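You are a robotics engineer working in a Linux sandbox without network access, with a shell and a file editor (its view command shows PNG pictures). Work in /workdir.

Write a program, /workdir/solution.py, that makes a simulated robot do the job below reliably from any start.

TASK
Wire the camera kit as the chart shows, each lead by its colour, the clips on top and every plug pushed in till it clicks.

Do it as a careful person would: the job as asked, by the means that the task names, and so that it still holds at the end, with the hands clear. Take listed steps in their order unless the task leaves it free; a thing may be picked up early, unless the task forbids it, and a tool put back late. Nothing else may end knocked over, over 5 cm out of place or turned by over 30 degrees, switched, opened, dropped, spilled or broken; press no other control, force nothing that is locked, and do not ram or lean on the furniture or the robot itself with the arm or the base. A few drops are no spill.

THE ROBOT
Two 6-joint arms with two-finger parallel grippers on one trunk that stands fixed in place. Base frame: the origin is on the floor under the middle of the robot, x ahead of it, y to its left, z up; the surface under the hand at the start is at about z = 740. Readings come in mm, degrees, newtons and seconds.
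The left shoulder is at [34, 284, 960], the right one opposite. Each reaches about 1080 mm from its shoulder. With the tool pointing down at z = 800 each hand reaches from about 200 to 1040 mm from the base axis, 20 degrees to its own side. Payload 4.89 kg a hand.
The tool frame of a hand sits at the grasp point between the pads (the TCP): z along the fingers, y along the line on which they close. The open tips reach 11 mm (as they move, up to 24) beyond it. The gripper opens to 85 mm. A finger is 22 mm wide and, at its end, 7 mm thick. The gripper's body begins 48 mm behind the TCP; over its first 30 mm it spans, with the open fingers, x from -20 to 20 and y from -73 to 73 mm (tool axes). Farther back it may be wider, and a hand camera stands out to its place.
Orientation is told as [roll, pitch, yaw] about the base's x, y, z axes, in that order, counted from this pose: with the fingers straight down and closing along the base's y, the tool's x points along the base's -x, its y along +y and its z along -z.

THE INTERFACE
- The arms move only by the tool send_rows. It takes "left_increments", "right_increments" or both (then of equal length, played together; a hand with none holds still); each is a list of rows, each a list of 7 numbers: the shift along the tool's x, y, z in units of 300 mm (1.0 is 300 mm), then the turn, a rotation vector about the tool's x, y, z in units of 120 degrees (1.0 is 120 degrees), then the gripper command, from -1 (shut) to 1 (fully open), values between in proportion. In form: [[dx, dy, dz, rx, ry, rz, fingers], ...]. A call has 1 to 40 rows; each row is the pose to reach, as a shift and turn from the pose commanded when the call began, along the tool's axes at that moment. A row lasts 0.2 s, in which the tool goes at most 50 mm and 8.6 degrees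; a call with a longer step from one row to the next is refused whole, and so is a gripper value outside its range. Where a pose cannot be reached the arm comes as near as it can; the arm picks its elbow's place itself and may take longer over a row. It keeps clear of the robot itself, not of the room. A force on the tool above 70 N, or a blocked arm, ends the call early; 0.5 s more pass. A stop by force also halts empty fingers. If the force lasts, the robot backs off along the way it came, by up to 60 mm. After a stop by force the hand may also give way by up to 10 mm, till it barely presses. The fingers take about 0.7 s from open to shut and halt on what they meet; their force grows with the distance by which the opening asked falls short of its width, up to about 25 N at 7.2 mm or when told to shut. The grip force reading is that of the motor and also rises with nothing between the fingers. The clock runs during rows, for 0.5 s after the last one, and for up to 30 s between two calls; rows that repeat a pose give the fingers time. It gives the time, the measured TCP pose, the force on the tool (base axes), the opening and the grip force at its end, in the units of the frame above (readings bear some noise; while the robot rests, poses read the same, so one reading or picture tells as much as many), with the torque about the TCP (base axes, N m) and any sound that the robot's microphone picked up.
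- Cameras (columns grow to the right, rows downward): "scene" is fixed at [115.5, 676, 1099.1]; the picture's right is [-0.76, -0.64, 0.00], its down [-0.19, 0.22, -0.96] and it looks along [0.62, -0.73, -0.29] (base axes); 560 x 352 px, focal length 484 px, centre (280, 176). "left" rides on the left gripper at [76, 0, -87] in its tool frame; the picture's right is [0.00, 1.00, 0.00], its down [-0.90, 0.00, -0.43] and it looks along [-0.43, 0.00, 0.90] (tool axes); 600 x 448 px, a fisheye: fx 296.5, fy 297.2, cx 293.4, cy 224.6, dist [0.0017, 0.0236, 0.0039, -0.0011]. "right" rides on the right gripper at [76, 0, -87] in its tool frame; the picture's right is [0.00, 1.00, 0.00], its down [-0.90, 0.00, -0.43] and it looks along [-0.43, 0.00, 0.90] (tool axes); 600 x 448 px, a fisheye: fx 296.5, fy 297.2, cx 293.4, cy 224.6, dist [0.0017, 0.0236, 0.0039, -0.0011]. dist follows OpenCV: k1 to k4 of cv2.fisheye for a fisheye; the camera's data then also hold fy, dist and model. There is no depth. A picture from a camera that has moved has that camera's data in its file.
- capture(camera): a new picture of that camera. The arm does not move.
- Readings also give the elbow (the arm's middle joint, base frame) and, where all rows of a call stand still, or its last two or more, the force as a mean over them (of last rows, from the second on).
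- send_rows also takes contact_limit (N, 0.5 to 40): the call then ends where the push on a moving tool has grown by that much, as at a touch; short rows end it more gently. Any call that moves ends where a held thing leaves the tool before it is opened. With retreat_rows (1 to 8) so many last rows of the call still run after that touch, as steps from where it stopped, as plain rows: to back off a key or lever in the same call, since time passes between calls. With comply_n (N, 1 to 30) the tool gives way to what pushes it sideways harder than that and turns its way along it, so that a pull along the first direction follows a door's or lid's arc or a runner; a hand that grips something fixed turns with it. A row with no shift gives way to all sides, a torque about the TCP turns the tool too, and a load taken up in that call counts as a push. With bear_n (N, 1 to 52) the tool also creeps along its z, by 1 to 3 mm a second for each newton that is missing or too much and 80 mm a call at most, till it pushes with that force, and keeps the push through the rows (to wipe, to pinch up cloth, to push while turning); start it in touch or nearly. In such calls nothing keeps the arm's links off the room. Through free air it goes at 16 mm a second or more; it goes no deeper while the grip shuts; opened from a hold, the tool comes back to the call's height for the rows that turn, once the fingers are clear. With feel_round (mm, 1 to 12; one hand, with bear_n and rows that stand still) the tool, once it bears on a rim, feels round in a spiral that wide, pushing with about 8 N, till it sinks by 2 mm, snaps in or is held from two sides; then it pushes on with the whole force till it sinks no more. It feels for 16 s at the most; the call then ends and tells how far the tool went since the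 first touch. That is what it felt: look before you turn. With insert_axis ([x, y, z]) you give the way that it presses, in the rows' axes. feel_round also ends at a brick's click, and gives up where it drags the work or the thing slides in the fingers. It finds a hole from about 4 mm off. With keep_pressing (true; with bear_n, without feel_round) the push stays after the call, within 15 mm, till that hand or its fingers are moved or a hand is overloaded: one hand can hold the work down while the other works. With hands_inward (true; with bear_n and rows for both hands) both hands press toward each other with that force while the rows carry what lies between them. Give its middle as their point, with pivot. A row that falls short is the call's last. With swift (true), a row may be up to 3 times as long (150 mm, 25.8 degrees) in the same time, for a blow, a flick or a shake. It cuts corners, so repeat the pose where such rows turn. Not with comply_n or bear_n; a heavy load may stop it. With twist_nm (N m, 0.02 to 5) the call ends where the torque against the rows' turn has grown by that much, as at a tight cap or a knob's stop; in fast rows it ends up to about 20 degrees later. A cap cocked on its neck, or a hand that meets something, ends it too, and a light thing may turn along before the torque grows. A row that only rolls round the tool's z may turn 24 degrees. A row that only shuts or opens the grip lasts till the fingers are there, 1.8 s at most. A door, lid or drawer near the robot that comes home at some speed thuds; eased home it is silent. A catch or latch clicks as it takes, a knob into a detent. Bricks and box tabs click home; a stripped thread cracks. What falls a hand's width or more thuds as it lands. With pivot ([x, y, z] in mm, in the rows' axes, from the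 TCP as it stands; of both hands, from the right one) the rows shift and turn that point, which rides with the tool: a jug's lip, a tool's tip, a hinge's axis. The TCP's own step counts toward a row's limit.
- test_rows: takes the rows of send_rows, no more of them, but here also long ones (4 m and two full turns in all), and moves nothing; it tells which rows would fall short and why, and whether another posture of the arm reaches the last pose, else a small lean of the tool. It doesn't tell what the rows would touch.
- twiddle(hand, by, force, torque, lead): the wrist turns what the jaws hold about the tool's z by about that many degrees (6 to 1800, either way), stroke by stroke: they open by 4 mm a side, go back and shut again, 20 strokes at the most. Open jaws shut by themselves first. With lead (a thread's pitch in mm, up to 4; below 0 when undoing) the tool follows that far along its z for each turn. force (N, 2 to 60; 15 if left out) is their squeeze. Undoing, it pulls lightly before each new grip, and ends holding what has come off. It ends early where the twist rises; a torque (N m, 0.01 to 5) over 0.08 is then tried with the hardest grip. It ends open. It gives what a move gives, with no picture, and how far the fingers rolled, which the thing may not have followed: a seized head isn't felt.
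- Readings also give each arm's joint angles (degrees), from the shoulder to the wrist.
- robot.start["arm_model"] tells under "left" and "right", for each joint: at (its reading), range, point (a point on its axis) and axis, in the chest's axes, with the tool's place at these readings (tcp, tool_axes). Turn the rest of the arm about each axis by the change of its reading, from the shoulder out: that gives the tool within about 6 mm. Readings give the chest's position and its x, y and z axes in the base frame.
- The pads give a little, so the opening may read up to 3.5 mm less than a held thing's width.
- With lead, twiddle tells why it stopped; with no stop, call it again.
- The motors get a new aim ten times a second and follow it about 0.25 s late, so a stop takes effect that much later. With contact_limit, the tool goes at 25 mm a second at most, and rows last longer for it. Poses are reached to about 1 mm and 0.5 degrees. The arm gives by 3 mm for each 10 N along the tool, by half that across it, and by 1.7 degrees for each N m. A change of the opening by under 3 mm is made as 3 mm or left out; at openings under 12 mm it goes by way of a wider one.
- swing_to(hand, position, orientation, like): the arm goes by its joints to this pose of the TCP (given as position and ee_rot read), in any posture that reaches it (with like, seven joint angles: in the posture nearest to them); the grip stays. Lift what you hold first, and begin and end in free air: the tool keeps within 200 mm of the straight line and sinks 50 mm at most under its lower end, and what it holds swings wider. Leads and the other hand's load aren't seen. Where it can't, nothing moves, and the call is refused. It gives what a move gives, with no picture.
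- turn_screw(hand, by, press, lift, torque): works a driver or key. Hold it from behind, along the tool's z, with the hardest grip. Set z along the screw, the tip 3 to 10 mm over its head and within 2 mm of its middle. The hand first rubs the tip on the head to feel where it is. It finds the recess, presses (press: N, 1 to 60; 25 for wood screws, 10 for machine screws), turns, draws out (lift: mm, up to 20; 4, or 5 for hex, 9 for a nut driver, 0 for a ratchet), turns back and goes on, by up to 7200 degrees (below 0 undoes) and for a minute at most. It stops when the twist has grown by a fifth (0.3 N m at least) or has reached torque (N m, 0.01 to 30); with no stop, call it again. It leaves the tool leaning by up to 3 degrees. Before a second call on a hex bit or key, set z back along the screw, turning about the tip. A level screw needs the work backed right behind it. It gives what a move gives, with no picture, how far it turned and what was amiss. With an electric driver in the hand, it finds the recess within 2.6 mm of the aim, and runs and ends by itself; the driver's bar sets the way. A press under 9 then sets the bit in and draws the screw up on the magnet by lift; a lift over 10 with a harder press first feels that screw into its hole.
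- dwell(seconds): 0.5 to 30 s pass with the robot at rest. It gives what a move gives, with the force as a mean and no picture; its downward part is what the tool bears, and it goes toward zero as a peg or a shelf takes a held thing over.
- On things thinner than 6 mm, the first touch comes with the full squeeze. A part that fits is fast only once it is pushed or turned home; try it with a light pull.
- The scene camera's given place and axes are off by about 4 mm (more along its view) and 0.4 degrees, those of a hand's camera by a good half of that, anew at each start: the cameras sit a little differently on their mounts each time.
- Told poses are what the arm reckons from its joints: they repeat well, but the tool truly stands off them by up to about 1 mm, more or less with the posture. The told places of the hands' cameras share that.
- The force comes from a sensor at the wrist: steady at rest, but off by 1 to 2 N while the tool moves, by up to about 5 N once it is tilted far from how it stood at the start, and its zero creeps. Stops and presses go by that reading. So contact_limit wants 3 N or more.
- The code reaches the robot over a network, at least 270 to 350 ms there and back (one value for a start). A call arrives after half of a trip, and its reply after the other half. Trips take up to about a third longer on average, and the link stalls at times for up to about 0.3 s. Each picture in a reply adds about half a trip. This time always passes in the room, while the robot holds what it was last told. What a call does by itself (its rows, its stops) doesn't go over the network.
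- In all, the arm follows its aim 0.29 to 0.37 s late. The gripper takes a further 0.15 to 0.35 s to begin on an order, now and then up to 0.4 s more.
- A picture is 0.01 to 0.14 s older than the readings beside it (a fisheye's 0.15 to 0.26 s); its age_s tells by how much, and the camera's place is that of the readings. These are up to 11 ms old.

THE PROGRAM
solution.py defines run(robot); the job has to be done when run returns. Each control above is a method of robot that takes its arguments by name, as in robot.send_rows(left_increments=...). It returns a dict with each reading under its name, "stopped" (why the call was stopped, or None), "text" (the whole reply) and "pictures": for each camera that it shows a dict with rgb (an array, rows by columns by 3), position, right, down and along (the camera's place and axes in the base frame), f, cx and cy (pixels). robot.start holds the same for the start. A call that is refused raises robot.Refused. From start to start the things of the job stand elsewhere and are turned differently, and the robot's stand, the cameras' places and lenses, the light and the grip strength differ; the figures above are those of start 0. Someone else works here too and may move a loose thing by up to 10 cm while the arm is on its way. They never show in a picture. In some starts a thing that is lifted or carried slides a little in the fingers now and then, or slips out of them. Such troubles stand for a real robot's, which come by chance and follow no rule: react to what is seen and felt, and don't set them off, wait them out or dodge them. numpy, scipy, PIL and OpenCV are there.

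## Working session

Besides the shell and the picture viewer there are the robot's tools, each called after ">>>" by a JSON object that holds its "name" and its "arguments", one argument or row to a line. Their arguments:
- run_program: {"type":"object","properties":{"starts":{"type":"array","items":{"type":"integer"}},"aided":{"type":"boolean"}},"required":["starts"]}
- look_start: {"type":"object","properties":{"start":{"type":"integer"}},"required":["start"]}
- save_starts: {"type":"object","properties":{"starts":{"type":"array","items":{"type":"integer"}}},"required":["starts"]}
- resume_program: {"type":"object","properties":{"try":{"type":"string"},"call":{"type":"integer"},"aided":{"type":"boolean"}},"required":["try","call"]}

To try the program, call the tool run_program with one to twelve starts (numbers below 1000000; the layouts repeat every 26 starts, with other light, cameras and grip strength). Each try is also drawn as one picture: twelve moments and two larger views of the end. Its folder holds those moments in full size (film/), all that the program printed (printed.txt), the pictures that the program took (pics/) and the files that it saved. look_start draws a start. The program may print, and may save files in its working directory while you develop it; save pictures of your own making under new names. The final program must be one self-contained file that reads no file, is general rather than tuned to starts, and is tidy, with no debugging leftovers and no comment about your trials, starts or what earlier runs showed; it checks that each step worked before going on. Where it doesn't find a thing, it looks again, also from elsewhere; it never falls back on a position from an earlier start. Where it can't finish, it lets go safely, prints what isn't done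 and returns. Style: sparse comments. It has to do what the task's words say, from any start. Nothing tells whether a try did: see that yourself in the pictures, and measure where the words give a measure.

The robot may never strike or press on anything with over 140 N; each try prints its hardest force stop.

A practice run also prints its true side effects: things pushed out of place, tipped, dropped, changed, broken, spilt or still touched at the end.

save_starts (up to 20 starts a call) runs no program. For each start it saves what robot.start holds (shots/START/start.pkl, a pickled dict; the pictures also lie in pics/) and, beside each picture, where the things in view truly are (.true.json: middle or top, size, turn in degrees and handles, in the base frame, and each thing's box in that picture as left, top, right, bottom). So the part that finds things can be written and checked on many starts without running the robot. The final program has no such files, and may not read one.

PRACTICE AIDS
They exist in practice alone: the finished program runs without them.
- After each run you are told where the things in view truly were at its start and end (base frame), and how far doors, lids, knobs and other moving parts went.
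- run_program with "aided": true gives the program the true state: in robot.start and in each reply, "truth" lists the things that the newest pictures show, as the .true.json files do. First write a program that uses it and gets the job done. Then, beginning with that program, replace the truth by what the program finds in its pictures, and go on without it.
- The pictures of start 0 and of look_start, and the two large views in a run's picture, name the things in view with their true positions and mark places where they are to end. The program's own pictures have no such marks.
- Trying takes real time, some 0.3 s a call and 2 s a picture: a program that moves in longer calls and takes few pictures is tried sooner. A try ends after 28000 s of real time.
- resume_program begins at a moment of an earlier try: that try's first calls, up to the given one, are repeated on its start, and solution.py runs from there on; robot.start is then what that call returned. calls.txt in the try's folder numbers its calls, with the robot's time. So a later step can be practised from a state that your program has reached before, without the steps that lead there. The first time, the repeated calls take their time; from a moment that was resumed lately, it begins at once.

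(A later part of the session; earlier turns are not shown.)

```bash
cd /workdir && sed -n 335,396p src/g_job.py; cat src/a_head.py src/f_hand.py
```

```text
            if touched:
                hand.move((low + (height + 0.8 * (height < 5)) * UP, yaw, lean))
            hand.grip(0.0)
            print("  take", round(height, 1), hand.width)  # dbg
            if hold.width - 2.5 < hand.width < hold.width + 1.3:
                self.misses.clear()
                return True
        print("  no hold", round(height, 1), hand.width)  # dbg
        self.misses.append(hold.spot)
        hand.let_go(NARROW)
        return False

    def set_down(self):
        """Lowers what is held to the table, and lets go."""
        hand = self.hand
        hand.point = PINCH
        place, yaw, lean = hand.aim
        if hand.width > 2:
            hand.move((at_height(place, standing(lean) + 0.5), yaw, lean), step=4, contact_limit=4)
        hand.let_go(NARROW + 4)

    def carry(self, goal, yaw, lean):
        """Takes what is held over the other leads to a goal, lower if its cable is held down; False if it snags or is lost."""
        hand, width, origin = self.hand, self.hand.width, self.hand.aim[0]
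        for rise in sorted({np.clip(0.6 * apart(origin, goal) - 48, 0, 90), 0}, reverse=True):
            place, first_yaw, _ = hand.aim
            start, end = self.kit.local(place), self.kit.local(goal)
            leave, arrive = (np.array([min(point[0], -45), point[1], 48]) for point in (start, end))
            arch = [(leave + share * (arrive - leave) + rise * UP, first_yaw + share * (yaw - first_yaw)) for share in (0.1, 0.85)]
            path = [([start[0], start[1], 48], first_yaw), (leave, first_yaw), *arch, (arrive, yaw), (end, yaw)]
            stops = [(self.kit.place(point), angle, lean) for point, angle in path]
            if rise and max(hand.stretch(*stop) for stop in stops[2:4]) > 0.99:
                continue
            arrived = hand.move(*stops, step=25, contact_limit=np.clip(self.setbacks[self.lead], 6.0, 10.0))
            if hand.width < width - 2.5:
                return False
            if arrived:
                return True
            print("  snag", round(rise), hand.force, self.kit.local(hand.position).round())  # dbg
        hand.back_toward(origin, 30)
        return False

    def shift(self, plug, socket):
        """Brings a plug to lie where it can be taken, by a hold on it or on its cable."""
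        plan = self.plan_shift(plug, socket)
        if not plan:
            print("  no pull")  # dbg
            self.setbacks[plug.colour] += 2
            return
        hold, slide, goal, turn = plan
        if hold.width == CABLE or hold.hand is not self.hand:
            self.hover(hold)
        if hold.width == CABLE:
            hold.spot, hold.yaw, sure = self.surface.cable_at(plug.colour, hold.spot, hold.yaw)
            clutter = self.surface.clutter(self.surface.obstacles(all_but(plug.colour)), hold.spot, hold.yaw, CABLE).sum()
            print("  cable", self.kit.local(hold.spot)[:2].round(), round(hold.yaw), round(sure, 2), round(clutter))  # dbg
            if sure < 0.5 or clutter > hold.clutter + 1.5 * self.tolerance(plug.colour):
                self.misses.append(hold.spot)
                return
        if not self.take(hold, 14):
            return
        self.disturbed(plug.colour)
"""Wires the camera kit: five leads, each from its device to the switch, as on the chart.

Units are mm and degrees. The kit's axes run into the sockets, to the left and up from the table.
"""
from dataclasses import dataclass, replace
from itertools import permutations, product

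import cv2
import numpy as np
from scipy.ndimage import map_coordinates
from scipy.optimize import least_squares
from scipy.spatial.transform import Rotation

# Each lead's sockets, the left one first.
CHART = {
    "red": ("DOOR", "port 1"),
    "yellow": ("YARD", "port 2"),
    "green": ("TILL", "port 4"),
    "blue": ("UPLINK", "RECORDER"),
    "black": ("DC IN", "SUPPLY"),
}

# The kit's front, counted to the left from the switch's port 1.
SOCKETS = {"DOOR": 294.0, "YARD": 190.0, "TILL": 86.0, "port 1": 0.0, "port 2": -29.0, "port 4": -87.0,
           "UPLINK": -116.3, "DC IN": -152.5, "RECORDER": -250.0, "SUPPLY": -437.5}
# Right end, left end, depth, and the front's lightness and blueness against the table.
CASES = [(252, 336, 84, 0.0, 0.25), (148, 232, 84, 0.0, 0.25), (44, 128, 84, 0.0, 0.25),
         (-172, 20.5, 90, -0.9, 0.9), (-363, -196, 110, -1.2, 0.25), (-481, -393, 110, -0.3, 0.35)]
CASE_HEIGHT = 50.0
DOME_TOP = 100.0
SOCKET_HEIGHT = 26.0

TABLE = 740.0
# The part of the table that leads may lie on, in the kit's axes.
WORKTOP = np.array([[-500.0, -660.0], [70.0, 510.0]])
# A lead's length between the points that the fingers take.
LEAD = 435.0
CABLE = 4.4

# The point between the shut pads that takes a plug's axis, and the fingertips, in the tool frame.
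PINCH = np.array([0.0, 0.0, 18.3])
TIP = 24.3
NARROW = 20.0
HOVER = 118.0
LEANS = (-5.0, -14.0)
CAMERA_AT = np.array([76.0, 0.0, -87.0])
CAMERA_AXES = np.array([[0.0, 1.0, 0.0], [-0.9026, 0.0, -0.4305], [-0.4305, 0.0, 0.9026]])
UP = np.array([0.0, 0.0, 1.0])
FINGERS_DOWN = np.diag([-1.0, 1.0, -1.0])


def orientation(yaw, lean, roll=0.0):
    return Rotation.from_euler("xyz", [roll, lean, yaw], degrees=True).as_matrix() @ FINGERS_DOWN


def heading(yaw):
    """Level unit vectors ahead and to the left."""
    c, s = np.cos(np.radians(yaw)), np.sin(np.radians(yaw))
    return np.array([c, s, 0.0]), np.array([-s, c, 0.0])


def wrap(angle, period=360.0):
    return (angle + period / 2) % period - period / 2


def ramp(value, low, high):
    return np.clip((value - low) / (high - low), 0.0, 1.0)


def lattice(*axes):
    return np.stack(np.meshgrid(*axes, indexing="ij"), -1).astype(float)


def at_height(point, height):
    return np.array([point[0], point[1], TABLE + height])


def apart(a, b):
    """Level distance."""
    return np.linalg.norm((a - b)[..., :2], axis=-1)


def disk(size):
    return cv2.getStructuringElement(cv2.MORPH_ELLIPSE, (size, size))


def pixels(image, uv, order=1):
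    return map_coordinates(image, [uv[..., 1], uv[..., 0]], order=order, mode="nearest")


# Boxes round the nearly shut gripper and its camera: from, to, half width, and height over the fingertips from, to.
GRIPPER = [(-11, 11, 21, 0, 38), (-20, 20, 26, 38, 72), (-14, 14, 44, 42, 72), (-20, 20, 70, 72, 102),
           (-45, 45, 70, 102, 130), (-105, -40, 25, 85, 130)]
GRIPPER_POINTS = np.vstack([lattice(-np.linspace(back, front, 7), np.linspace(-half, half, 13), TIP - np.linspace(low, high, 6)).reshape(-1, 3)
                            for back, front, half, low, high in GRIPPER])


def standing(lean):
    """The pinch point's height when the fingertips stand on the table."""
    return (TIP - PINCH[2]) * np.cos(np.radians(lean)) + 11 * abs(np.sin(np.radians(lean)))


class Hand:
    """One arm with its gripper and camera.

    A stop is (place, yaw, lean); its place is that of self.point, which rides with the tool.
    """

    WRIST, REACH, TWIST = 242.0, 912.0, 165.0

    def __init__(self, robot, side, sounds):
        self.robot, self.side, self.sounds = robot, side, sounds
        self.sign = 1 if side == "left" else -1
        self.shoulder = np.add(robot.start["chest position"], robot.start["arm_model"][side]["point"][0])
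        self.reply = robot.start
        self.tcp, self.axes = self.measured
        self.point = PINCH
        self.opening = NARROW
        picture = robot.start["pictures"][side]
        self.told_offset = picture["position"] - self.tcp - self.tool_axes(picture) @ CAMERA_AT
        place, match = locate_camera(picture, self.width)
        self.camera_at = place if match > 0.7 else CAMERA_AT

    @property
    def measured(self):
        roll, lean, yaw = self.reply[self.side + "_ee_rot"]
        return np.array(self.reply[self.side + "_position"], float), orientation(yaw, lean, roll)

    @property
    def position(self):
        tcp, axes = self.measured
        return tcp + axes @ self.point

    @property
    def force(self):
        return np.array(self.reply[self.side + "_force"], float)

    @property
    def width(self):
        return self.reply[self.side + "_gripper_width"]

    @property
    def aim(self):
        """The stop commanded last."""
        _, lean, yaw = Rotation.from_matrix(self.axes @ FINGERS_DOWN).as_euler("xyz", degrees=True)
        bearing = self.bearing(self.tcp)
        return self.tcp + self.axes @ self.point, bearing + wrap(yaw - bearing), lean

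    def bearing(self, place):
        """The yaw at which the last joint is in the middle of its range."""
        x, y, _ = place - self.shoulder
        return np.degrees(np.arctan2(y, x)) + 12 * self.sign

    def stretch(self, place, yaw, lean):
        """The share of the arm's reach that the pinch point takes at a stop."""
        if abs(yaw - self.bearing(place)) > self.TWIST:
            return np.inf
        return np.linalg.norm(place - orientation(yaw, lean)[:, 2] * (self.WRIST + PINCH[2]) - self.shoulder) / self.REACH

    @staticmethod
    def tool_axes(picture):
        return Rotation.from_matrix(np.array([picture["right"], picture["down"], picture["along"]]).T @ CAMERA_AXES).as_matrix()

    def look(self):
        reply = self.robot.capture(camera=self.side)
        self.listen(reply)
        picture = reply["pictures"][self.side]
        axes = self.tool_axes(picture)
        tcp = picture["position"] - self.told_offset - axes @ CAMERA_AT
        view = View(picture, tcp + axes @ self.camera_at, CAMERA_AXES @ axes.T)
        view.tcp, view.tool = tcp, axes
        return view

    def listen(self, reply):
        if reply.get("heard"):
            self.sounds.append(str(reply["heard"]))

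    def poses(self, stops, step):
        """TCP poses, a row apart, through the stops."""
        poses, last = [], np.hstack(self.aim)
        for stop in map(np.hstack, stops):
            change = stop - last
            count = max(1, int(np.ceil(max(np.linalg.norm(change[:3]) / step, np.linalg.norm(change[3:]) / 7.5))))
            for between in np.linspace(last, stop, count + 1)[1:]:
                axes = orientation(*between[3:])
                poses.append((between[:3] - axes @ self.point, axes))
            last = stop
        return poses

    def rows(self, poses):
        grip = self.opening / 42.5 - 1
        return [[*(self.axes.T @ (tcp - self.tcp) / 300).tolist(),
                 *(Rotation.from_matrix(self.axes.T @ axes).as_rotvec(degrees=True) / 120).tolist(), grip] for tcp, axes in poses]

    def arrived(self, reply, pose):
        """Takes in the reply to rows that end in a pose; whether the hand got there."""
        self.reply = reply
        self.listen(reply)
        (tcp, axes), (true_tcp, true_axes) = pose, self.measured
        if reply["stopped"] or "out of reach" in reply["text"] or np.linalg.norm(tcp - true_tcp) > 12:
            self.tcp, self.axes = true_tcp, true_axes
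            return False
        trust = 0.3 * (np.linalg.norm(self.force) < 3)
        slip = Rotation.from_matrix(axes.T @ true_axes).as_rotvec()
        self.tcp, self.axes = tcp + trust * (true_tcp - tcp), axes @ Rotation.from_rotvec(trust * slip).as_matrix()
        return True

    def follow(self, poses, **options):
        for first in range(0, len(poses), 40):
            part = poses[first:first + 40]
            if not self.arrived(self.robot.send_rows(**{self.side + "_increments": self.rows(part)}, **options), part[-1]):
                return False
        return True

    def move(self, *stops, step=42.0, **options):
        """Goes through the stops; False if something ended the move early."""
        return self.follow(self.poses(stops, step), **options)

    def shift(self, offset, **options):
        place, yaw, lean = self.aim
        return self.move((place + offset, yaw, lean), **options)

    def grip(self, opening):
        self.opening = opening
        self.follow([(self.tcp, self.axes)])

    def rise(self):
        """The stop, if one is needed, that lifts the hand clear."""
        place, yaw, lean = self.aim
        return [(at_height(place, HOVER - 25), yaw, lean)] if place[2] < TABLE + HOVER - 30 else []

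    def travel(self, place, yaw, lean):
        """Goes to a stop in free air, or as near as the arm reaches."""
        for _ in range(30):
            if not 1 < self.stretch(place, yaw, lean) < np.inf:
                break
            place = place + 5 * (self.shoulder - place) * [1, 1, 0] / apart(self.shoulder, place)
        self.opening = NARROW
        return self.move(*self.rise(), (place, yaw, lean))

    def back_toward(self, place, length):
        """Slackens a cable that has snagged on the way from a place."""
        way = (place - self.aim[0]) * [1, 1, 0]
        self.shift(way * min(1, length / max(np.linalg.norm(way), 1)), step=10)

    def let_go(self, opening):
        """Opens the fingers and lifts them clear, giving way to a cable that is taut round them."""
        self.point = PINCH
        self.grip(opening)
        for height in (self.aim[0][2] - TABLE + 35, HOVER - 25):
            place, yaw, lean = self.aim
            self.move((at_height(place, height), yaw, lean), step=20)
            for _ in range(3):
                pull = self.force * [1, 1, 0]
                if np.linalg.norm(pull) > 3.5:
                    print("  hooked", self.force, round(height))  # dbg
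                    self.shift(20 * pull / np.linalg.norm(pull), step=5, contact_limit=8)


def move_together(robot, plans):
    """Moves both hands at once; plans maps a hand to its stops."""
    paths = {hand: hand.poses(stops, 42.0) for hand, stops in plans.items()}
    count = max(len(path) for path in paths.values())
    paths = {hand: path + path[-1:] * (count - len(path)) for hand, path in paths.items()}
    for first in range(0, count, 40):
        parts = {hand: path[first:first + 40] for hand, path in paths.items()}
        reply = robot.send_rows(**{hand.side + "_increments": hand.rows(part) for hand, part in parts.items()})
        if not all([hand.arrived(reply, part[-1]) for hand, part in parts.items()]):
            return
```

```bash
cd /workdir && cat src/b_cam.py src/c_kit.py; cat build.sh; cat src/z_log.py; cat sm.py
```

```text
class Lens:
    """A fisheye camera at a pose."""

    def __init__(self, picture, origin, axes):
        self.picture, self.origin, self.axes = picture, origin, axes

    def project(self, points):
        p = self.picture
        q = (points - self.origin) @ self.axes.T
        radius = np.hypot(q[..., 0], q[..., 1]) + 1e-9
        angle = np.arctan2(radius, q[..., 2])
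        scale = angle * np.polyval([*p["dist"][::-1], 1.0], angle ** 2) / radius
        return np.stack([p["f"] * q[..., 0] * scale + p["cx"], p["fy"] * q[..., 1] * scale + p["cy"]], -1)

    def sample(self, image, points, outside=0.0):
        uv = self.project(points).astype(np.float32)
        return cv2.remap(image, uv[..., 0], uv[..., 1], cv2.INTER_LINEAR, borderValue=outside)

    def outline(self, points):
        return cv2.convexHull(np.clip(self.project(points), -2000, 2000).round().astype(np.int32).reshape(-1, 2))


# Edges of an open pad in the tool frame, y from its face: ends, way to the brighter side, samples.
PAD_EDGES = [((-10.9, 0, -19), (-10.9, 0, 3), (-1, 0, 0), 8), ((-5, 0, 10.8), (6, 0, 10.8), (0, 0, 1), 5),
             ((11, 2.1, -21), (11, 2.1, 6), (0, 1, 0), 8), ((11, 7.4, -21), (11, 7.4, -2), (0, -1, 0), 6),
             ((11, 3.4, -25.6), (11, 6.1, -25.6), (0, 0, 1), 4), ((10.5, 0.5, 9.6), (10.5, 1.3, 9.6), (0, 0, 1), 3)]


def locate_camera(picture, opening):
    """The camera's place in the tool frame from the open pads' edges, and how well they match (0 to 1)."""
    points, bright, along = [], [], []
    for mirror in ([1, 1, 1], [1, -1, 1]):
        for start, end, way, count in PAD_EDGES:
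            points += list((np.linspace(start, end, count) + [0, opening / 2, 0]) * mirror)
            bright += [np.multiply(way, mirror)] * count
            along += [np.subtract(end, start) * mirror] * count
    points = np.array(points)
    lens = Lens(picture, CAMERA_AT, CAMERA_AXES)
    uv = lens.project(points)
    normal = (lens.project(points + 0.01 * np.array(along)) - uv)[:, ::-1] * [-1, 1]
    normal *= np.sign(((lens.project(points + 0.1 * np.array(bright)) - uv) * normal).sum(1))[:, None]
    normal /= np.linalg.norm(normal, axis=1, keepdims=True)

    grey = cv2.GaussianBlur(picture["rgb"].astype(np.float32).mean(2), (0, 0), 0.8)
    light = np.log(grey + 15)
    span = np.arange(-8, 8.1, 0.5)
    shifts = lattice(span, span, span).reshape(-1, 1, 3)
    uv = lens.project(points - shifts)
    score = np.clip(pixels(light, uv + 1.3 * normal) - pixels(light, uv - 1.3 * normal), -0.3, 0.3).mean(1) / 0.3
    shift = shifts[score.argmax(), 0]

    steps = np.arange(-2.5, 2.51, 0.1)
    across = lens.project(points - shift)[:, None] + steps[:, None] * normal[:, None]
    rise = pixels(grey, across + 0.7 * normal[:, None], 3) - pixels(grey, across - 0.7 * normal[:, None], 3)
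    edges = across[np.arange(len(points)), rise.argmax(1)]
    clear = rise.max(1) > 3
    fit = least_squares(lambda s: ((lens.project(points - s) - edges) * normal).sum(1) * clear,
                        shift, loss="soft_l1", f_scale=0.3)
    return CAMERA_AT + fit.x, score.max()


class View(Lens):
    """A hand camera's picture, with maps of how much each pixel looks like each lead."""

    # Direction of each colour from the table's, in log(R/G) and log(B/G), and how far it has to lie.
    HUES = {"red": (12, 0.14, 0.34), "yellow": (-92, 0.08, 0.18), "green": (-158, 0.14, 0.34), "blue": (135, 0.38, 0.56)}
    NARROW_GRIPPER = np.array([(243, 236), (344, 236), (372, 284), (440, 300), (530, 448), (57, 448), (147, 300), (215, 284)])

    def __init__(self, picture, origin, axes):
        super().__init__(picture, origin, axes)
        rgb = picture["rgb"]
        logs = np.log(cv2.GaussianBlur(rgb.astype(np.float32), (0, 0), 0.7) + 8)
        self.light = np.log(cv2.GaussianBlur(rgb.astype(np.float32).mean(2), (0, 0), 0.6) + 10)
        self.pallor = np.log(rgb.min(2).astype(np.float32) + 12)
        rows, columns = np.indices(rgb.shape[:2])
        self.free = (np.hypot(columns - picture["cx"], rows - picture["cy"]) < 325).astype(np.float32)
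        cv2.fillPoly(self.free, [self.NARROW_GRIPPER], 0.0)
        self.open = self.free.copy()  # dbg
        self.chroma = logs[..., [0, 2]] - logs[..., 1:2]
        self.maps = self.unmasked = self.things = self.white = None

    def classify(self, hidden):
        """Works out the colour maps; hidden lists point sets whose outlines aren't table."""
        for points in hidden:
            cv2.fillConvexPoly(self.free, self.outline(points), 0.0)
        free = self.free > 0
        if free.sum() < 1000:
            free = np.ones_like(free)
        chroma = self.chroma - np.median(self.chroma[free], axis=0)
        plain = (free & (np.linalg.norm(chroma, axis=2) < 0.09)).astype(np.float32)
        weight = cv2.GaussianBlur(plain, (0, 0), 12) + 1e-3
        chroma -= cv2.GaussianBlur(chroma * plain[..., None], (0, 0), 12) / weight[..., None]
        weight = cv2.GaussianBlur(plain, (0, 0), 7) + 1e-4
        dark = (cv2.GaussianBlur(self.light * plain, (0, 0), 7) + 1e-4 * np.median(self.light[free])) / weight - self.light

        size = np.linalg.norm(chroma, axis=2)
        hue = np.degrees(np.arctan2(chroma[..., 1], chroma[..., 0]))
        maps = {}
        for name, (way, low, high) in self.HUES.items():
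            strength = size * ramp(np.abs(wrap(hue - way)), 40, 25)
            peak = np.clip(cv2.dilate(strength, np.ones((5, 5))), 1e-3, 0.7)
            maps[name] = ramp(strength / peak, 0.25, 0.6) * ramp(peak, low, high)
        coloured = cv2.dilate(np.max(list(maps.values()), 0), np.ones((5, 5)))
        bluish = (chroma[..., 1] - chroma[..., 0]) / np.sqrt(2)
        ridge = cv2.morphologyEx(self.light, cv2.MORPH_BLACKHAT, disk(9))
        maps["black"] = np.max([ramp(dark, 0.05, 0.3) * ramp(bluish, 0.02, 0.1), ramp(dark, 0.7, 1.0), ramp(ridge, 0.27, 0.55)], 0) * (1 - coloured)
        lead = np.max(list(maps.values()), 0)
        self.things = (np.maximum(ramp(size, 0.08, 0.18), lead) * self.free).astype(np.float32)
        # Glare and clips leave pale gaps in a plug's colour.
        pale = ramp(size, 0.06, 0.14) * (1 - lead)
        self.maps = {name: ((m + pale * cv2.morphologyEx(m * self.free, cv2.MORPH_CLOSE, disk(19))) * self.free).astype(np.float32)
                     for name, m in maps.items()}
        self.unmasked = {name: m.astype(np.float32) for name, m in maps.items()}
        self.white = (ramp(bluish, 0.03, 0.12) * ramp(size, 0.6, 0.45) * ramp(dark, 0.7, 0.35)).astype(np.float32)

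    def others(self, colour):
        return np.max([m for name, m in self.maps.items() if name != colour], 0)


@dataclass(eq=False)
class Kit:
    """The row of devices: the foot of the front under port 1, and the way into the sockets."""
    origin: np.ndarray
    yaw: float

    def place(self, local):
        return self.origin + np.asarray(local, float) @ np.array([*heading(self.yaw), UP])

    def local(self, points):
        return (points - self.origin) @ np.array([*heading(self.yaw), UP]).T

    def socket(self, name, before=0.0):
        return self.place([-before, SOCKETS[name], SOCKET_HEIGHT])

    def on_worktop(self, points, margin=0.0):
        flat = self.local(points)[..., :2]
        in_the_row = (flat[..., 0] > -margin) & (flat[..., 1] > CASES[-1][0] - 15) & (flat[..., 1] < CASES[0][1] + 15)
        return np.all((flat > WORKTOP[0] + margin) & (flat < WORKTOP[1] - margin), axis=-1) & ~in_the_row

    def encloses(self, name, plug):
        """Whether a plug's nose is within a socket."""
        ahead, left, _ = self.local(plug.at)
        return plug.fresh and ahead > -22 and abs(left - SOCKETS[name]) < 6 and abs(wrap(plug.yaw - self.yaw)) < 12

    def solids(self, plugged):
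        """Boxes (low corner, high corner) in the kit's axes round the cases, domes and seated plugs."""
        boxes = [([0, right, 0], [depth, left, CASE_HEIGHT]) for right, left, depth, _, _ in CASES]
        for right, left, depth, _, _ in CASES[:3]:
            boxes.append(([4, right + 4, CASE_HEIGHT], [depth, left - 4, 66]))
            boxes.append(([11, right + 11, CASE_HEIGHT], [depth, left - 11, DOME_TOP]))
        boxes += [([-42, SOCKETS[name] - 7, SOCKET_HEIGHT - 7], [0, SOCKETS[name] + 7, SOCKET_HEIGHT + 9]) for name in plugged]
        return np.array(boxes, float)

    def hidden(self, plugged):
        """Point sets round what hides the table."""
        sets = []
        for low, high in self.solids(plugged):
            for right in np.arange(low[1] - 2, high[1] + 2, 45):
                sets.append(self.place(lattice([low[0] - 2, high[0] + 2], [right, min(right + 46, high[1] + 2)], [low[2], high[2] + 2])))
        for right in np.arange(-700, 600, 50):
            sets.append(self.place(lattice([90, 200, 400, 1000], [right, right + 52], [0, 60])))
        return sets

    def loop(self, colour):
        """The curve that a lead will lie in once both its plugs are in."""
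        first, second = (self.socket(name, 36) for name in CHART[colour])
        t = np.linspace(0, 1, 60)[:, None]
        curves = [first + (second - first) * t * t * (3 - 2 * t) - 3 * t * (1 - t) * bulge * heading(self.yaw)[0]
                  for bulge in range(100, 260, 5)]
        return min(curves, key=lambda curve: abs(apart(curve[1:], curve[:-1]).sum() - (LEAD - 40)))


def find_kit(views):
    """Matches the row's fronts, first by their colours along the foot, then by their edges."""
    step = 2.0
    plane = lattice(np.arange(560, 1080, step), np.arange(-900, 900, step), [TABLE])[:, :, 0]
    ahead, left = np.arange(-24, 24, step), np.arange(-500, 356, step)
    pattern = np.zeros((len(ahead), len(left), 2), np.float32)
    for right_end, left_end, _, light, blue in CASES:
        pattern[np.ix_(ahead > 1, (left > right_end) & (left < left_end))] = light, 2 * blue
    pattern -= pattern.mean((0, 1))

    looks = [np.dstack([v.light, 2 * (v.chroma[..., 1] - v.chroma[..., 0])]) for v in views]
    total, weight = 0.0, 1e-9
    for view, look in zip(views, looks):
        seen = view.sample(view.free, plane) > 0.99
        flat = view.sample(look, plane)
        near = (seen / np.linalg.norm(plane - view.origin, axis=2) ** 12 * 1e32)[..., None]
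        total, weight = total + near * (flat - np.median(flat[seen], axis=0)), weight + near
    match = cv2.matchTemplate((total / weight).astype(np.float32), pattern, cv2.TM_CCOEFF_NORMED)
    i, j = np.unravel_index(np.nanargmax(match), match.shape)
    if match[i, j] < 0.6:
        return None
    rough = plane[i, j] - [ahead[0], left[0], 0]

    inside, outside = [], []
    for right_end, left_end, _, _, _ in CASES:
        for y in np.arange(right_end + 5, left_end - 4, 6):
            inside += [(0, y, 4)]
            outside += [(-2, y, 0)]
        for z in (5, 9, 13):
            inside += [(0, right_end + 2, z), (0, left_end - 2, z)]
            outside += [(0, right_end - 2, z), (0, left_end + 2, z)]

    def contrast(kit):
        score = 0.0
        for view, look in zip(views, looks):
            a, b = kit.place([inside]), kit.place([outside])
            near = np.abs(a[..., 1] - view.origin[1]) < 330
            change = np.linalg.norm(view.sample(look, a) - view.sample(look, b), axis=-1)
            score += (np.minimum(change, 1.5) * view.sample(view.free, a) * near).sum()
        return score

    kit = Kit(rough, 0.0)
    for size in (2.0, 0.5):
        span = size * np.arange(-3, 4)
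        kit = max((Kit(kit.origin + [x, y, 0], kit.yaw + turn / 5) for x in span for y in span for turn in span[1:-1]), key=contrast)
    return kit


def find_socket(view, kit, name, expected):
    """Where the socket's dark mouth is, and its contrast (0 to 1); the height is taken as expected."""
    ahead, left = heading(kit.yaw)
    if name in CHART["black"]:
        angles = np.linspace(0, 2 * np.pi, 24, endpoint=False)
        outward = np.outer(np.cos(angles), left) + np.outer(np.sin(angles), UP)
        rim = 3.0 * outward
    else:
        rim, outward = [], []
        for side in (1, -1):
            rim += [t * left + side * 4.4 * UP for t in np.linspace(-5, 5, 8)]
            rim += [side * 6.2 * left + t * UP for t in np.linspace(-3.3, 3.3, 6)]
            outward += [side * UP] * 8 + [side * left] * 6
    gap = 0.55 * np.array(outward)
    spots = expected + lattice(np.arange(-12, 12.1, 0.2), np.arange(-7, 7.1, 0.2)).reshape(-1, 1, 2) @ np.array([ahead, left])
    step = pixels(view.light, view.project(spots + rim + gap)) - pixels(view.light, view.project(spots + rim - gap))
    score = np.clip(step, -0.4, 0.4).mean(1) / 0.4
    return spots[score > 0.97 * score.max(), 0].mean(0) if score.max() > 0 else expected, score.max()


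#!/bin/bash
cd /workdir
if [ "$1" = final ]; then cat src/[a-y]_*.py | grep -v '# dbg$' > solution.py; else cat src/[a-y]_*.py src/z_log.py > solution.py; fi
python3 -m py_compile solution.py && wc -l solution.py


_run = run
def run(robot):
    import pickle, time, traceback
    log = []
    def strip(r):
        r = dict(r)
        if r.get("pictures"):
            r["pictures"] = {k: {a: b for a, b in p.items() if a != "rgb"} for k, p in r["pictures"].items()}
        return r
    class Spy:
        start = robot.start
        Refused = robot.Refused
        def __getattr__(self, name):
            def call(**kw):
                t = time.time()
                if log and log[-1][2].get('t', 0) > 1200:
                    raise SystemExit('debug cap')
                r = getattr(robot, name)(**kw)
                log.append((name, kw, strip(r), time.time() - t))
                return r
            return call
    import builtins
    def say(*a):
        with open("say.txt", "a") as f:
            builtins.print(f"[{len(log)}]", *a, file=f)
        if "not done" in str(a[0]) or a[0] == "real":
            builtins.print(*a)
    globals()["print"] = say
    t0 = time.time()
    try:
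        _run(Spy())
    except SystemExit:
        say('not done: debug cap')
    finally:
        pickle.dump((strip(robot.start), log), open("log.pkl", "wb"))
        say("real", round(time.time() - t0), "in calls", round(sum(x[3] for x in log)), "pictures", sum(x[0] == "capture" for x in log), round(sum(x[3] for x in log if x[0] == "capture")))
"""Summary of runs by their debug prints."""
import glob, re, sys, pickle, numpy as np
for d in sorted(sum((glob.glob('runs/'+a+'*') for a in sys.argv[1:]),[]), key=lambda d:(d[5:8], int(d.split('start')[1]))):
    t=open(d+'/say.txt').read(); st,log=pickle.load(open(d+'/log.pkl','rb'))
    heard=[str(x[2].get('heard')) for x in log if x[2].get('heard')]
    n=lambda p: len(re.findall(p,t))
    stops=[x[2]['stopped'].split(': ')[-1][:30] for x in log if x[2].get('stopped') and 'as was asked' not in x[2]['stopped']]
    print(d[5:], 't', round(max(x[2].get('t',0) for x in log)), 'steps', n(r'\] order'), 'shift', n('pull plan'), 'stopped', n('pull stopped'), 'nopull', n('no pull'), 'nohold', n('no hold'), 'gone', n('gone'), 'carryfail', n('carry failed'), 'looks', n('nose moved'), 'first', n(r'in 0 1.1'), 'retry', n(r'  in ')-n(r'in 0 1.1'), 'tilt', n(r'home -?[36]'), 'press', n(r'\] press'), 'heard', {h:heard.count(h) for h in set(heard)}, set(stops) or '', 'NOT DONE' if 'not done' in t else '')
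```

```bash
cd /workdir && cat src/d_plug.py src/e_surface.py; ls runs | tail -15; grep -h "^.*press " runs/027*/say.txt | head -70
```

```text
@dataclass(eq=False)
class Shape:
    """A plug along its axis, from the point that the fingers take."""
    rear: float
    front: float
    tip: float
    half_width: float
    half_height: float
    keyed: bool

    def sections(self):
        """Level slices of the coloured parts: rear, front, half width, height."""
        h = self.half_height
        if self.keyed:
            body = [(self.rear, self.front, self.half_width, z) for z in np.linspace(0.7, 2 * h - 0.7, 4)]
        else:
            body = [(self.rear, self.front, h * np.cos(a), h + h * np.sin(a)) for a in np.radians([-60, -30, 0, 30, 60])]
        return body + [(self.rear - 5, self.rear + 3, 3.7, h), (self.rear - 10, self.rear, 3.0, h), (self.rear - 22, self.rear, 2.2, h)]


RJ45 = Shape(rear=-10.0, front=16.0, tip=28.5, half_width=7.0, half_height=6.0, keyed=True)
BARREL = Shape(rear=-11.0, front=17.0, tip=25.0, half_width=6.5, half_height=6.5, keyed=False)


def shape_of(colour):
    return BARREL if colour == "black" else RJ45


@dataclass(eq=False)
class Plug:
    colour: str
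    at: np.ndarray
    yaw: float
    score: float = 0.0
    range: float = 0.0
    fresh: bool = False


def silhouette(shape, spot, yaw, points, eye):
    """Signed distance of points on a level plane from the plug's outline as seen from the eye."""
    ahead, left = heading(yaw)
    offset = points - spot
    lean = (spot - eye) / (eye[2] - spot[2])
    along, across = offset @ ahead, offset @ left
    distance = np.inf
    for rear, front, half, height in shape.sections():
        shift = lean * (TABLE + height - spot[2])
        a = np.abs(along - shift @ ahead - (rear + front) / 2) - (front - rear) / 2 + 1.5
        b = np.abs(across - shift @ left) - half + 1.5
        distance = np.minimum(distance, np.hypot(np.maximum(a, 0), np.maximum(b, 0)) + np.minimum(np.maximum(a, b), 0) - 1.5)
    return distance


def fit_plug(view, colour, spot, known):
    """Fits the plug's outline to the colour map near a spot; known weighs the pixels that tell."""
    shape = shape_of(colour)
    blur = max(0.5, np.linalg.norm(spot - view.origin) / 330)

    def drawn(at, yaw, points):
        return 1 / (1 + np.exp(np.clip(silhouette(shape, at, yaw, points, view.origin) / blur * 2, -30, 30)))

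    def patch(at, yaw, size):
        ahead, left = heading(yaw)
        grid = lattice(np.arange(-30 - size, 27 + size), np.arange(-13 - size, 14 + size))
        return grid, at + grid @ np.array([ahead, left])

    best = (-np.inf,)
    for yaw in range(-180, 180, 12):
        _, points = patch(spot, yaw, 12)
        model = drawn(spot, yaw, patch(spot, yaw, 0)[1]).astype(np.float32)
        signed = (2 * view.sample(view.maps[colour], points) - 0.8) * view.sample(known, points)
        match = cv2.matchTemplate(signed, model - 0.25, cv2.TM_CCORR)
        i, j = np.unravel_index(match.argmax(), match.shape)
        best = max(best, (match[i, j], yaw, tuple(points[i + 30, j + 13])))
    yaw, at = float(best[1]), np.array(best[2])

    for _ in range(2):
        grid, points = patch(at, yaw, 0)
        seen, weight = view.sample(view.maps[colour], points), view.sample(known, points)
        if shape.keyed:
            lean = (at - view.origin) / (view.origin[2] - at[2]) * 7 @ np.array(heading(yaw)).T
            weight = weight * ~((grid[..., 0] - lean[0] > shape.front - 10) & (np.abs(grid[..., 1] - lean[1]) < 3.8))
        fit = least_squares(lambda q: ((drawn(at + [q[0], q[1], 0], yaw + q[2], points) - seen) * weight).ravel(),
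                            np.zeros(3), loss="soft_l1", f_scale=0.4, max_nfev=12)
        at, yaw = at + [fit.x[0], fit.x[1], 0], yaw + fit.x[2]
    model = drawn(at, yaw, points)
    shared = (np.minimum(model, seen) * weight).sum()
    missing, extra = (np.maximum(model - seen, 0) * weight).sum(), (np.maximum(seen - model, 0) * weight).sum()
    score = shared / (shared + missing + 0.5 * extra + 0.2 * (model * (1 - weight)).sum() + 1e-6)

    def along_axis(ahead, left, up):
        return at + lattice(ahead, left, [up])[:, :, 0] @ np.array([*heading(yaw), UP])

    nose = along_axis(np.arange(shape.front + 2, shape.tip + 1), [-2, -1, 0, 1, 2], 2.0 * shape.keyed)
    if shape.keyed:
        shine = ramp(view.sample(view.white, nose).mean(), 0.1, 0.5)
    else:
        body = np.median(view.sample(view.light, along_axis([-4, 0, 4], [-3, 0, 3], 0.0)))
        shine = ramp(view.sample(view.light, nose).max() - body, 0.25, 0.5)
    shine = max(shine, 0.5 * (1 - view.sample(known, nose).mean()))
    return Plug(colour, at, wrap(yaw), score * (0.75 + 0.25 * shine), np.linalg.norm(at - view.origin), True)


def find_plugs(view, colour, kit):
    """The loose plugs of one colour in a view, best first."""
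    height = view.origin[2] - TABLE
    span = np.arange(-1, 1, 1.5 / min(1.4 * height, 520)) * min(1.4 * height, 520)
    plane = view.origin * [1, 1, 0] + lattice(span, span, [TABLE + shape_of(colour).half_height])[:, :, 0]
    crowded = cv2.blur(view.sample(view.things, plane), (35, 35)) > 0.6 * cv2.blur(view.sample(view.free, plane), (35, 35))
    usable = ~crowded & (apart(plane, view.origin) < 1.4 * height) & kit.on_worktop(plane, -15)
    known = (view.free * (1 - cv2.dilate(view.others(colour), np.ones((3, 3))))).astype(np.float32)
    window = disk(9).astype(np.float32) / disk(9).sum()
    mass = cv2.filter2D(view.sample(view.maps[colour] * known, plane) * usable, -1, window)
    mass /= np.maximum(cv2.filter2D(view.sample(known, plane), -1, window), 0.6)
    plugs = []
    for _ in range(8):
        if mass.max() < 0.55 or sum(plug.score > 0.8 for plug in plugs) == 2:
            break
        i, j = np.unravel_index(mass.argmax(), mass.shape)
        cv2.circle(mass, (int(j), int(i)), 10, 0.0, -1)
        fit = fit_plug(view, colour, plane[i, j], known)
        rivals = [plug for plug in plugs if apart(plug.at, fit.at) < 12]
        if fit.score > max([0.6] + [plug.score for plug in rivals]):
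            plugs = [plug for plug in plugs if plug not in rivals] + [fit]
    return sorted(plugs, key=lambda plug: -plug.score)[:2]


def straight(start, end, way, count):
    """Samples of an edge and of its mirror image, each with the way across it."""
    return [[point * mirror, np.multiply(way, mirror)] for point in np.linspace(start, end, count) for mirror in ([1, 1, 1], [1, -1, 1])]


def rounded(x, radius, angles):
    return [[(x, radius * np.sin(a), radius * np.cos(a)), (0, np.sin(a), np.cos(a))] for a in np.radians(angles)]


# The edges that the hand's camera sees on a plug between the pads.
HELD_EDGES = {
    RJ45: np.array(straight((28.5, 1, 3), (28.5, 4.6, 3), (1, 0, 0), 3) + straight((16, 3.9, 5), (16, 5.6, 5), (1, 0, 0), 3)
                   + straight((9.3, 0.3, 7), (9.3, 1.7, 7), (1, 0, 0), 3) + straight((11, 2.8, 6.8), (14, 2.8, 6.4), (0, 1, 0), 2)
                   + straight((-10, 4.9, -6), (-10, 6, -6), (1, 0, 0), 2) + straight((-10, 1, 6), (-10, 5, 6), (1, 0, 0), 2)
                   + straight((-16, 3.4, 0), (-19, 3.1, 0), (0, 1, 0), 2) + straight((-22, 2.2, 0), (-24, 2.2, 0), (0, 1, 0), 1)
                   + rounded(-20, 3, [-35, -12, 12, 35])),
    BARREL: np.array(rounded(25, 1.7, [-50, -25, 0, 25, 50]) + straight((23, 1.6, 0), (24.3, 1.6, 0), (0, 1, 0), 2)
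                     + rounded(16, 6.5, [-45, -30, -8, 0, 8, 30, 45]) + rounded(-12, 6.5, [-30, -10, 10, 30])
                     + straight((-17, 3.1, 0), (-20, 2.6, 0), (0, 1, 0), 3) + straight((-22.5, 2.1, 0), (-24, 2.1, 0), (0, 1, 0), 2)
                     + rounded(-20.7, 2.7, [-35, -12, 12, 35])),
}


def fit_held(view, shape, origin, axes):
    """A held plug's origin and axes (rows), how far its nose has dipped from the pose expected, and the match (0 to 1)."""
    logs = np.log(cv2.GaussianBlur(view.picture["rgb"].astype(np.float32), (0, 0), 0.6) + 12)
    points, ways = HELD_EDGES[shape].transpose(1, 0, 2)

    def middle(pose):
        """The picture hardly tells the height; a plug that dips has lain nose down on the table, so it sits higher."""
        return origin + (pose[..., :3] + 0.3 * np.maximum(pose[..., 3:], 0) * UP) @ axes

    def drawn(pose, points):
        c, s = np.cos(np.radians(pose[..., 3:])), np.sin(np.radians(pose[..., 3:]))
        x, y, z = points.T
        return view.project(middle(pose)[..., None, :] + np.stack(np.broadcast_arrays(c * x + s * z, y, c * z - s * x), -1) @ axes)

    def contrast(uv, gap):
        sides = [cv2.remap(logs, (uv + side * gap).astype(np.float32), None, cv2.INTER_LINEAR) for side in (1, -1)]
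        return np.linalg.norm(sides[0] - sides[1], axis=-1)

    normal = drawn(np.zeros(4), points + 0.1 * ways) - drawn(np.zeros(4), points)
    normal /= np.linalg.norm(normal, axis=1, keepdims=True)
    poses = lattice(np.arange(-9, 9.1, 0.5), np.arange(-0.8, 0.9, 0.4), [-1, 0, 1, 2], np.arange(-14, 19, 1.5)).reshape(-1, 4)
    match = np.sqrt(np.minimum(contrast(drawn(poses, points), 0.9 * normal) / 0.8, 1)).mean(1)
    best = (match - 0.003 * np.sum((poses / [3.0, 1.0, 0.8, 6.0]) ** 2, 1)).argmax()
    pose = poses[best]
    steps = np.arange(-1.6, 1.61, 0.1)
    for _ in range(2):
        across = drawn(pose, points)[:, None] + steps[:, None] * normal[:, None]
        rise = contrast(across, 0.7 * normal[:, None])
        edges = across[np.arange(len(points)), rise.argmax(1)]
        weight = ramp(rise.max(1), 0.04, 0.25) * (np.abs(steps[rise.argmax(1)]) < 1.55)
        pose = least_squares(lambda q: np.append(((drawn(q, points) - edges) * normal).sum(1) * weight, q / [5.0, 1.7, 0.33, 10.0]),
                             pose, loss="soft_l1", f_scale=0.4).x
    dipped = Rotation.from_euler("y", pose[3], degrees=True).as_matrix().T @ axes
    return middle(pose), dipped, pose[3], match[best]


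def clip_on_top(view, origin, axes):
    """Whether the pale clip shows on the front of a plug's body."""
    front, rear = (view.sample(view.pallor, origin + lattice(ahead, np.arange(-2, 3), [5.5])[:, :, 0] @ axes).mean(0)
                   for ahead in ([12, 13, 14], [1, 3, 5]))
    return (front - rear).max() > 0.25


def colour_held(view, origin, axes):
    """The colour of the plug between the pads."""
    spine = origin + lattice(np.arange(-22, 4), [-1.5, 0, 1.5], [3.0])[:, :, 0] @ axes
    shares = {name: view.sample(image, spine).mean() for name, image in view.unmasked.items()} | {"black": 0.35}
    return max(shares, key=shares.get)


class Surface:
    """The table from above: a layer for each lead's colour, and one for anything at all."""

    CELL = 1.5

    def __init__(self, kit):
        self.kit = kit
        ahead, left = (np.arange(low - 30, high + 30, self.CELL) for low, high in WORKTOP.T)
        self.cells = kit.place(lattice(ahead, left, [3.0])[:, :, 0])
        self.layers = {name: np.zeros(self.cells.shape[:2], np.float32) for name in [*CHART, "things"]}
        self.sharpness = np.zeros(self.cells.shape[:2], np.float32)
        self.photo = np.zeros(self.cells.shape, np.float32)

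    def update(self, view, plugged):
        height = view.origin[2] - TABLE
        distance = np.linalg.norm(self.cells - view.origin, axis=2)
        sharpness = height / distance ** 2 * (view.sample(view.free, self.cells) > 0.99) * (distance < 1.8 * height)
        better = sharpness > self.sharpness
        self.sharpness[better] = sharpness[better]
        self.photo[better] = np.log(view.sample(view.picture["rgb"], self.cells)[better] + 20.0)
        self.layers["things"][better] = view.sample(view.things, self.cells)[better]
        for colour, sockets in CHART.items():
            # A cable sags from a seated plug to the table.
            reach = np.min([apart(self.cells, self.kit.socket(name)) if name in plugged else distance + 1e3 for name in sockets], 0)
            rise = (SOCKET_HEIGHT - 3) * np.exp(-(np.maximum(reach - 40, 0) / 60) ** 2)
            self.layers[colour][better] = view.sample(view.maps[colour], self.cells + rise[..., None] * UP)[better]

    def moved(self, colour):
        self.sharpness *= 0.25
        self.layers[colour][:] = 0

    def index(self, points):
        return (self.kit.local(points)[..., :2] - WORKTOP[0] + 30) / self.CELL

    def sample(self, layer, points):
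        return map_coordinates(layer, np.moveaxis(self.index(points), -1, 0), order=1)

    def obstacles(self, colours, traces=()):
        """Two layers without specks: some leads with some traced cables, and those leads' plugs alone."""
        layers = [ramp(self.layers[colour], 0.35, 0.7) for colour in colours]
        layers = [layer * ramp(cv2.GaussianBlur(layer, (0, 0), 6), 0.07, 0.11) for layer in layers]
        leads = np.max(layers, 0)
        for spots in traces:
            cv2.polylines(leads, [self.index(spots)[:, ::-1].round().astype(np.int32)], False, 1.0, 2)
        return leads, np.max([cv2.morphologyEx(layer, cv2.MORPH_OPEN, disk(7)) for layer in layers], 0)

    def crowd(self, obstacles):
        """A layer that grows from 0 to 1 toward the obstacles."""
        taken = cv2.GaussianBlur(obstacles[0], (0, 0), 1.0) > 0.4
        gap = cv2.distanceTransform((~taken).astype(np.uint8), cv2.DIST_L2, 3) * self.CELL
        return ramp(gap, 34, 12).astype(np.float32)

    def clutter(self, obstacles, spot, yaw, width, ahead=12.5, own=False):
        """The areas (mm2) of what bars a hold, and of cables under the fingertips; own counts the lead itself among those."""
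        side = opening_for(width) / 2 + 9
        grid = lattice(np.arange(-12.5, ahead), np.arange(-side, side + 0.1))
        points, across = spot + grid @ np.array(heading(yaw)), np.abs(grid[..., 1])
        leads, plugs = (self.sample(layer, points) for layer in obstacles)
        anything = self.sample(self.layers["things"], points) * (across > width / 2 + 6) * own
        between = across < 4.5
        beside = ~between & (grid[..., 0] < 13)
        return np.array([(leads * between + plugs * beside).sum(), (np.maximum(leads, anything) * beside).sum()])

    def covers(self, upper, lower):
        """How surely (0 to 1) one lead lies across another, by the colour where their traces meet."""
        if not (upper and lower):
            return 0.0
        cables = [np.vstack([np.linspace(spots[:-1], spots[1:], 6).reshape(-1, 3) for spots in traces]) for traces in (upper, lower)]
        gaps = apart(cables[0][:, None], cables[1])
        crossing = cables[0][gaps.min(1, initial=9) < 1]
        clear = [cable[gaps.min(axis, initial=9) > 5] for cable, axis in zip(cables, (1, 0))]
        if not all(map(len, [crossing, *clear])):
            return 0.0
        nearby = [spots[np.argsort(apart(spots[:, None], crossing).min(1))[:40]] for spots in clear]
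        seen, over, under = (np.median([self.sample(self.photo[..., i], spots) for i in range(3)], 1) for spots in [crossing, *nearby])
        return ramp((seen - under) @ (over - under) / (np.sum((over - under) ** 2) + 1e-6), 0.35, 0.65)

    def trace(self, colour, spot, yaw):
        """Follows a cable from a spot along a heading: its points, 5 mm apart, and their headings."""
        own = self.layers[colour]
        trail = own + 0.3 * np.max([self.layers[other] for other in all_but(colour)], 0)
        turns, steps, shifts = np.arange(-25, 26, 2.5), np.arange(3, 16), np.arange(-4, 4.1, 0.5)
        spots, yaws, sure = [spot], [yaw], 1
        for _ in range(int((LEAD - 40) / 5)):
            score = self.sample(trail, np.array([spot + np.outer(steps, heading(yaw + turn)[0]) for turn in turns])).mean(1)
            if score.max() < 0.2 or len(spots) > sure + 12:
                break
            yaw += 0.7 * turns[score > 0.9 * score.max()].mean()
            spot = spot + 5 * heading(yaw)[0]
            across = spot + np.outer(shifts, heading(yaw)[1])
            weight = self.sample(own, across) + 0.02
            spot = (spot + weight @ across / weight.sum()) / 2
            spots.append(spot)
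            yaws.append(yaw)
            if weight.max() > 0.4:
                sure = len(spots)
        return np.array(spots[:sure]), np.array(yaws[:sure])

    def cable_at(self, colour, spot, yaw):
        """The middle and heading of the cable near a spot, and how surely it is there (0 to 1)."""
        trials = [(spot + shift * heading(yaw)[1], yaw + turn) for shift in np.arange(-10, 10.1, 0.5) for turn in range(-24, 25, 4)]
        strip = lattice(np.arange(-11, 12, 2), [-1.2, 0, 1.2])
        scores = self.sample(self.layers[colour], np.array([at + strip @ np.array(heading(angle)) for at, angle in trials])).mean((1, 2))
        return *trials[scores.argmax()], scores.max()


def all_but(colour):
    return [other for other in CHART if other != colour]


def opening_for(width):
    return NARROW if width > 2 * CABLE else 13.0


024_start68
025_start81
026_start49
027_start62
027_start64
027_start66
027_start70
027_start73
027_start74
027_start76
027_start78
027_start79
027_start81
027_start83
027_start86
[203] press port 4 13.9 [-24.3  -0.3   2.1] True []
[211] press port 2 13.9 [-24.6  -0.4   2. ] True []
[219] press port 1 13.9 [-23.4  -0.3   2.7] True []
[227] press TILL 13.9 [-23.6  -0.6   1.8] True []
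[235] press YARD 13.9 [-24.9   0.2   2.1] True []
[243] press DOOR 13.9 [-24.2   0.3   1.9] True []
[253] press SUPPLY 0.0 [-9.3 -0.4  8.3] True []
[261] press RECORDER 13.9 [-22.1   0.2   1.1] True []
[269] press DC IN 0.0 [-20.2   0.2   7.6] True []
[277] press UPLINK 13.9 [-22.6   0.3   1.8] True []
[216] press SUPPLY 12.9 [-20.1   0.3   3.4] True []
[224] press RECORDER 14.1 [-25.    0.4   2.1] True []
[232] press DC IN 12.9 [-18.4   0.1   1.3] True []
[240] press UPLINK 14.1 [-24.5   0.2   2.9] True []
[249] press port 4 14.1 [-24.6  -0.1   1.7] True []
[257] press port 2 14.1 [-24.4  -0.1   2.1] True []
[265] press port 1 14.1 [-24.4  -0.3   2.3] True []
[273] press TILL 14.1 [-24.8   0.    1.9] True []
[281] press YARD 14.1 [-25.2  -0.2   1.8] True []
[289] press DOOR 14.1 [-23.9  -0.1   2.7] True []
[185] press SUPPLY 12.7 [-21.4   0.3   2.9] True []
[193] press RECORDER 14.0 [-24.2  -0.1   2.2] True []
[201] press DC IN 12.7 [-17.6   0.2   0.9] True []
[209] press UPLINK 14.0 [-24.7   0.2   2.6] True []
[217] press port 4 14.0 [-24.6   0.4   2.1] True []
[226] press port 2 14.0 [-24.7  -0.    1.2] True []
[234] press port 1 14.0 [-24.5  -0.3   2.4] True []
[242] press TILL 14.0 [-24.9  -0.2   1.6] True []
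[250] press YARD 14.0 [-24.8  -0.1   2. ] True []
[258] press DOOR 14.0 [-24.7  -0.2   2.6] True []
[192] press SUPPLY 12.7 [-24.7   0.2   2. ] True []
[200] press RECORDER 14.1 [-24.6  -0.3   2.2] True []
[208] press DC IN 12.7 [-24.3  -0.1   1.4] True []
[216] press UPLINK 14.1 [-23.7   0.1   2.8] True []
[225] press port 4 14.1 [-25.4  -0.5   1.8] True []
[233] press port 2 14.1 [-23.9  -0.2   1.9] True []
[241] press port 1 14.1 [-24.6  -0.3   2. ] True []
[249] press TILL 14.1 [-24.4  -0.4   2. ] True []
[257] press YARD 14.1 [-24.4  -0.3   2.5] True []
[265] press DOOR 14.1 [-24.5   0.2   2.3] True []
[187] press SUPPLY 12.8 [-19.8   0.5   0.7] True []
[195] press RECORDER 13.9 [-24.3   0.5   2.2] True []
[203] press DC IN 12.8 [-21.6   0.3   3.3] True []
[211] press UPLINK 13.9 [-24.5   0.4   2.4] True []
[219] press port 4 13.9 [-23.9   0.2   1.8] True []
[228] press port 2 13.9 [-24.6  -0.3   1.9] True []
[236] press port 1 13.9 [-22.7  -0.2   2.2] True []
[244] press TILL 13.9 [-24.6  -0.2   1.8] True []
[252] press YARD 13.9 [-24.3   0.1   1.6] True []
[260] press DOOR 13.9 [-23.9  -0.4   1.2] True []
[180] press SUPPLY 12.9 [-24.4  -0.2   3.1] True []
[188] press RECORDER 14.1 [-24.5   0.3   2.6] True []
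[196] press DC IN 12.9 [-24.8   0.4   2.3] True []
[204] press UPLINK 14.1 [-23.    0.5   2.5] True []
[213] press port 4 14.1 [-24.7   0.1   2.3] True []
[221] press port 2 14.1 [-24.6  -0.2   2.8] True []
[229] press port 1 14.1 [-24.2   0.1   2.9] True []
[237] press TILL 14.1 [-24.4  -0.    2.2] True []
[245] press YARD 14.1 [-24.9   0.1   2.8] True []
[253] press DOOR 14.1 [-24.6   0.    1.9] True []
[222] press SUPPLY 12.8 [-23.1   0.1   2.5] True []
[230] press RECORDER 13.9 [-24.6   0.    2.8] True []
[238] press DC IN 12.8 [-23.6   0.2   3. ] True []
[246] press UPLINK 13.9 [-24.8   0.3   2.7] True []
[254] press port 1 13.9 [-24.3   0.1   2.2] True []
[263] press port 4 13.9 [-24.1  -0.4   2.2] True []
[271] press port 2 13.9 [-24.8  -0.6   2.4] True []
[279] press TILL 13.9 [-25.   -0.2   2.5] True []
[287] press YARD 13.9 [-25.   -0.2   1.9] True []
[295] press DOOR 13.9 [-24.8  -0.1   2.5] True []
```

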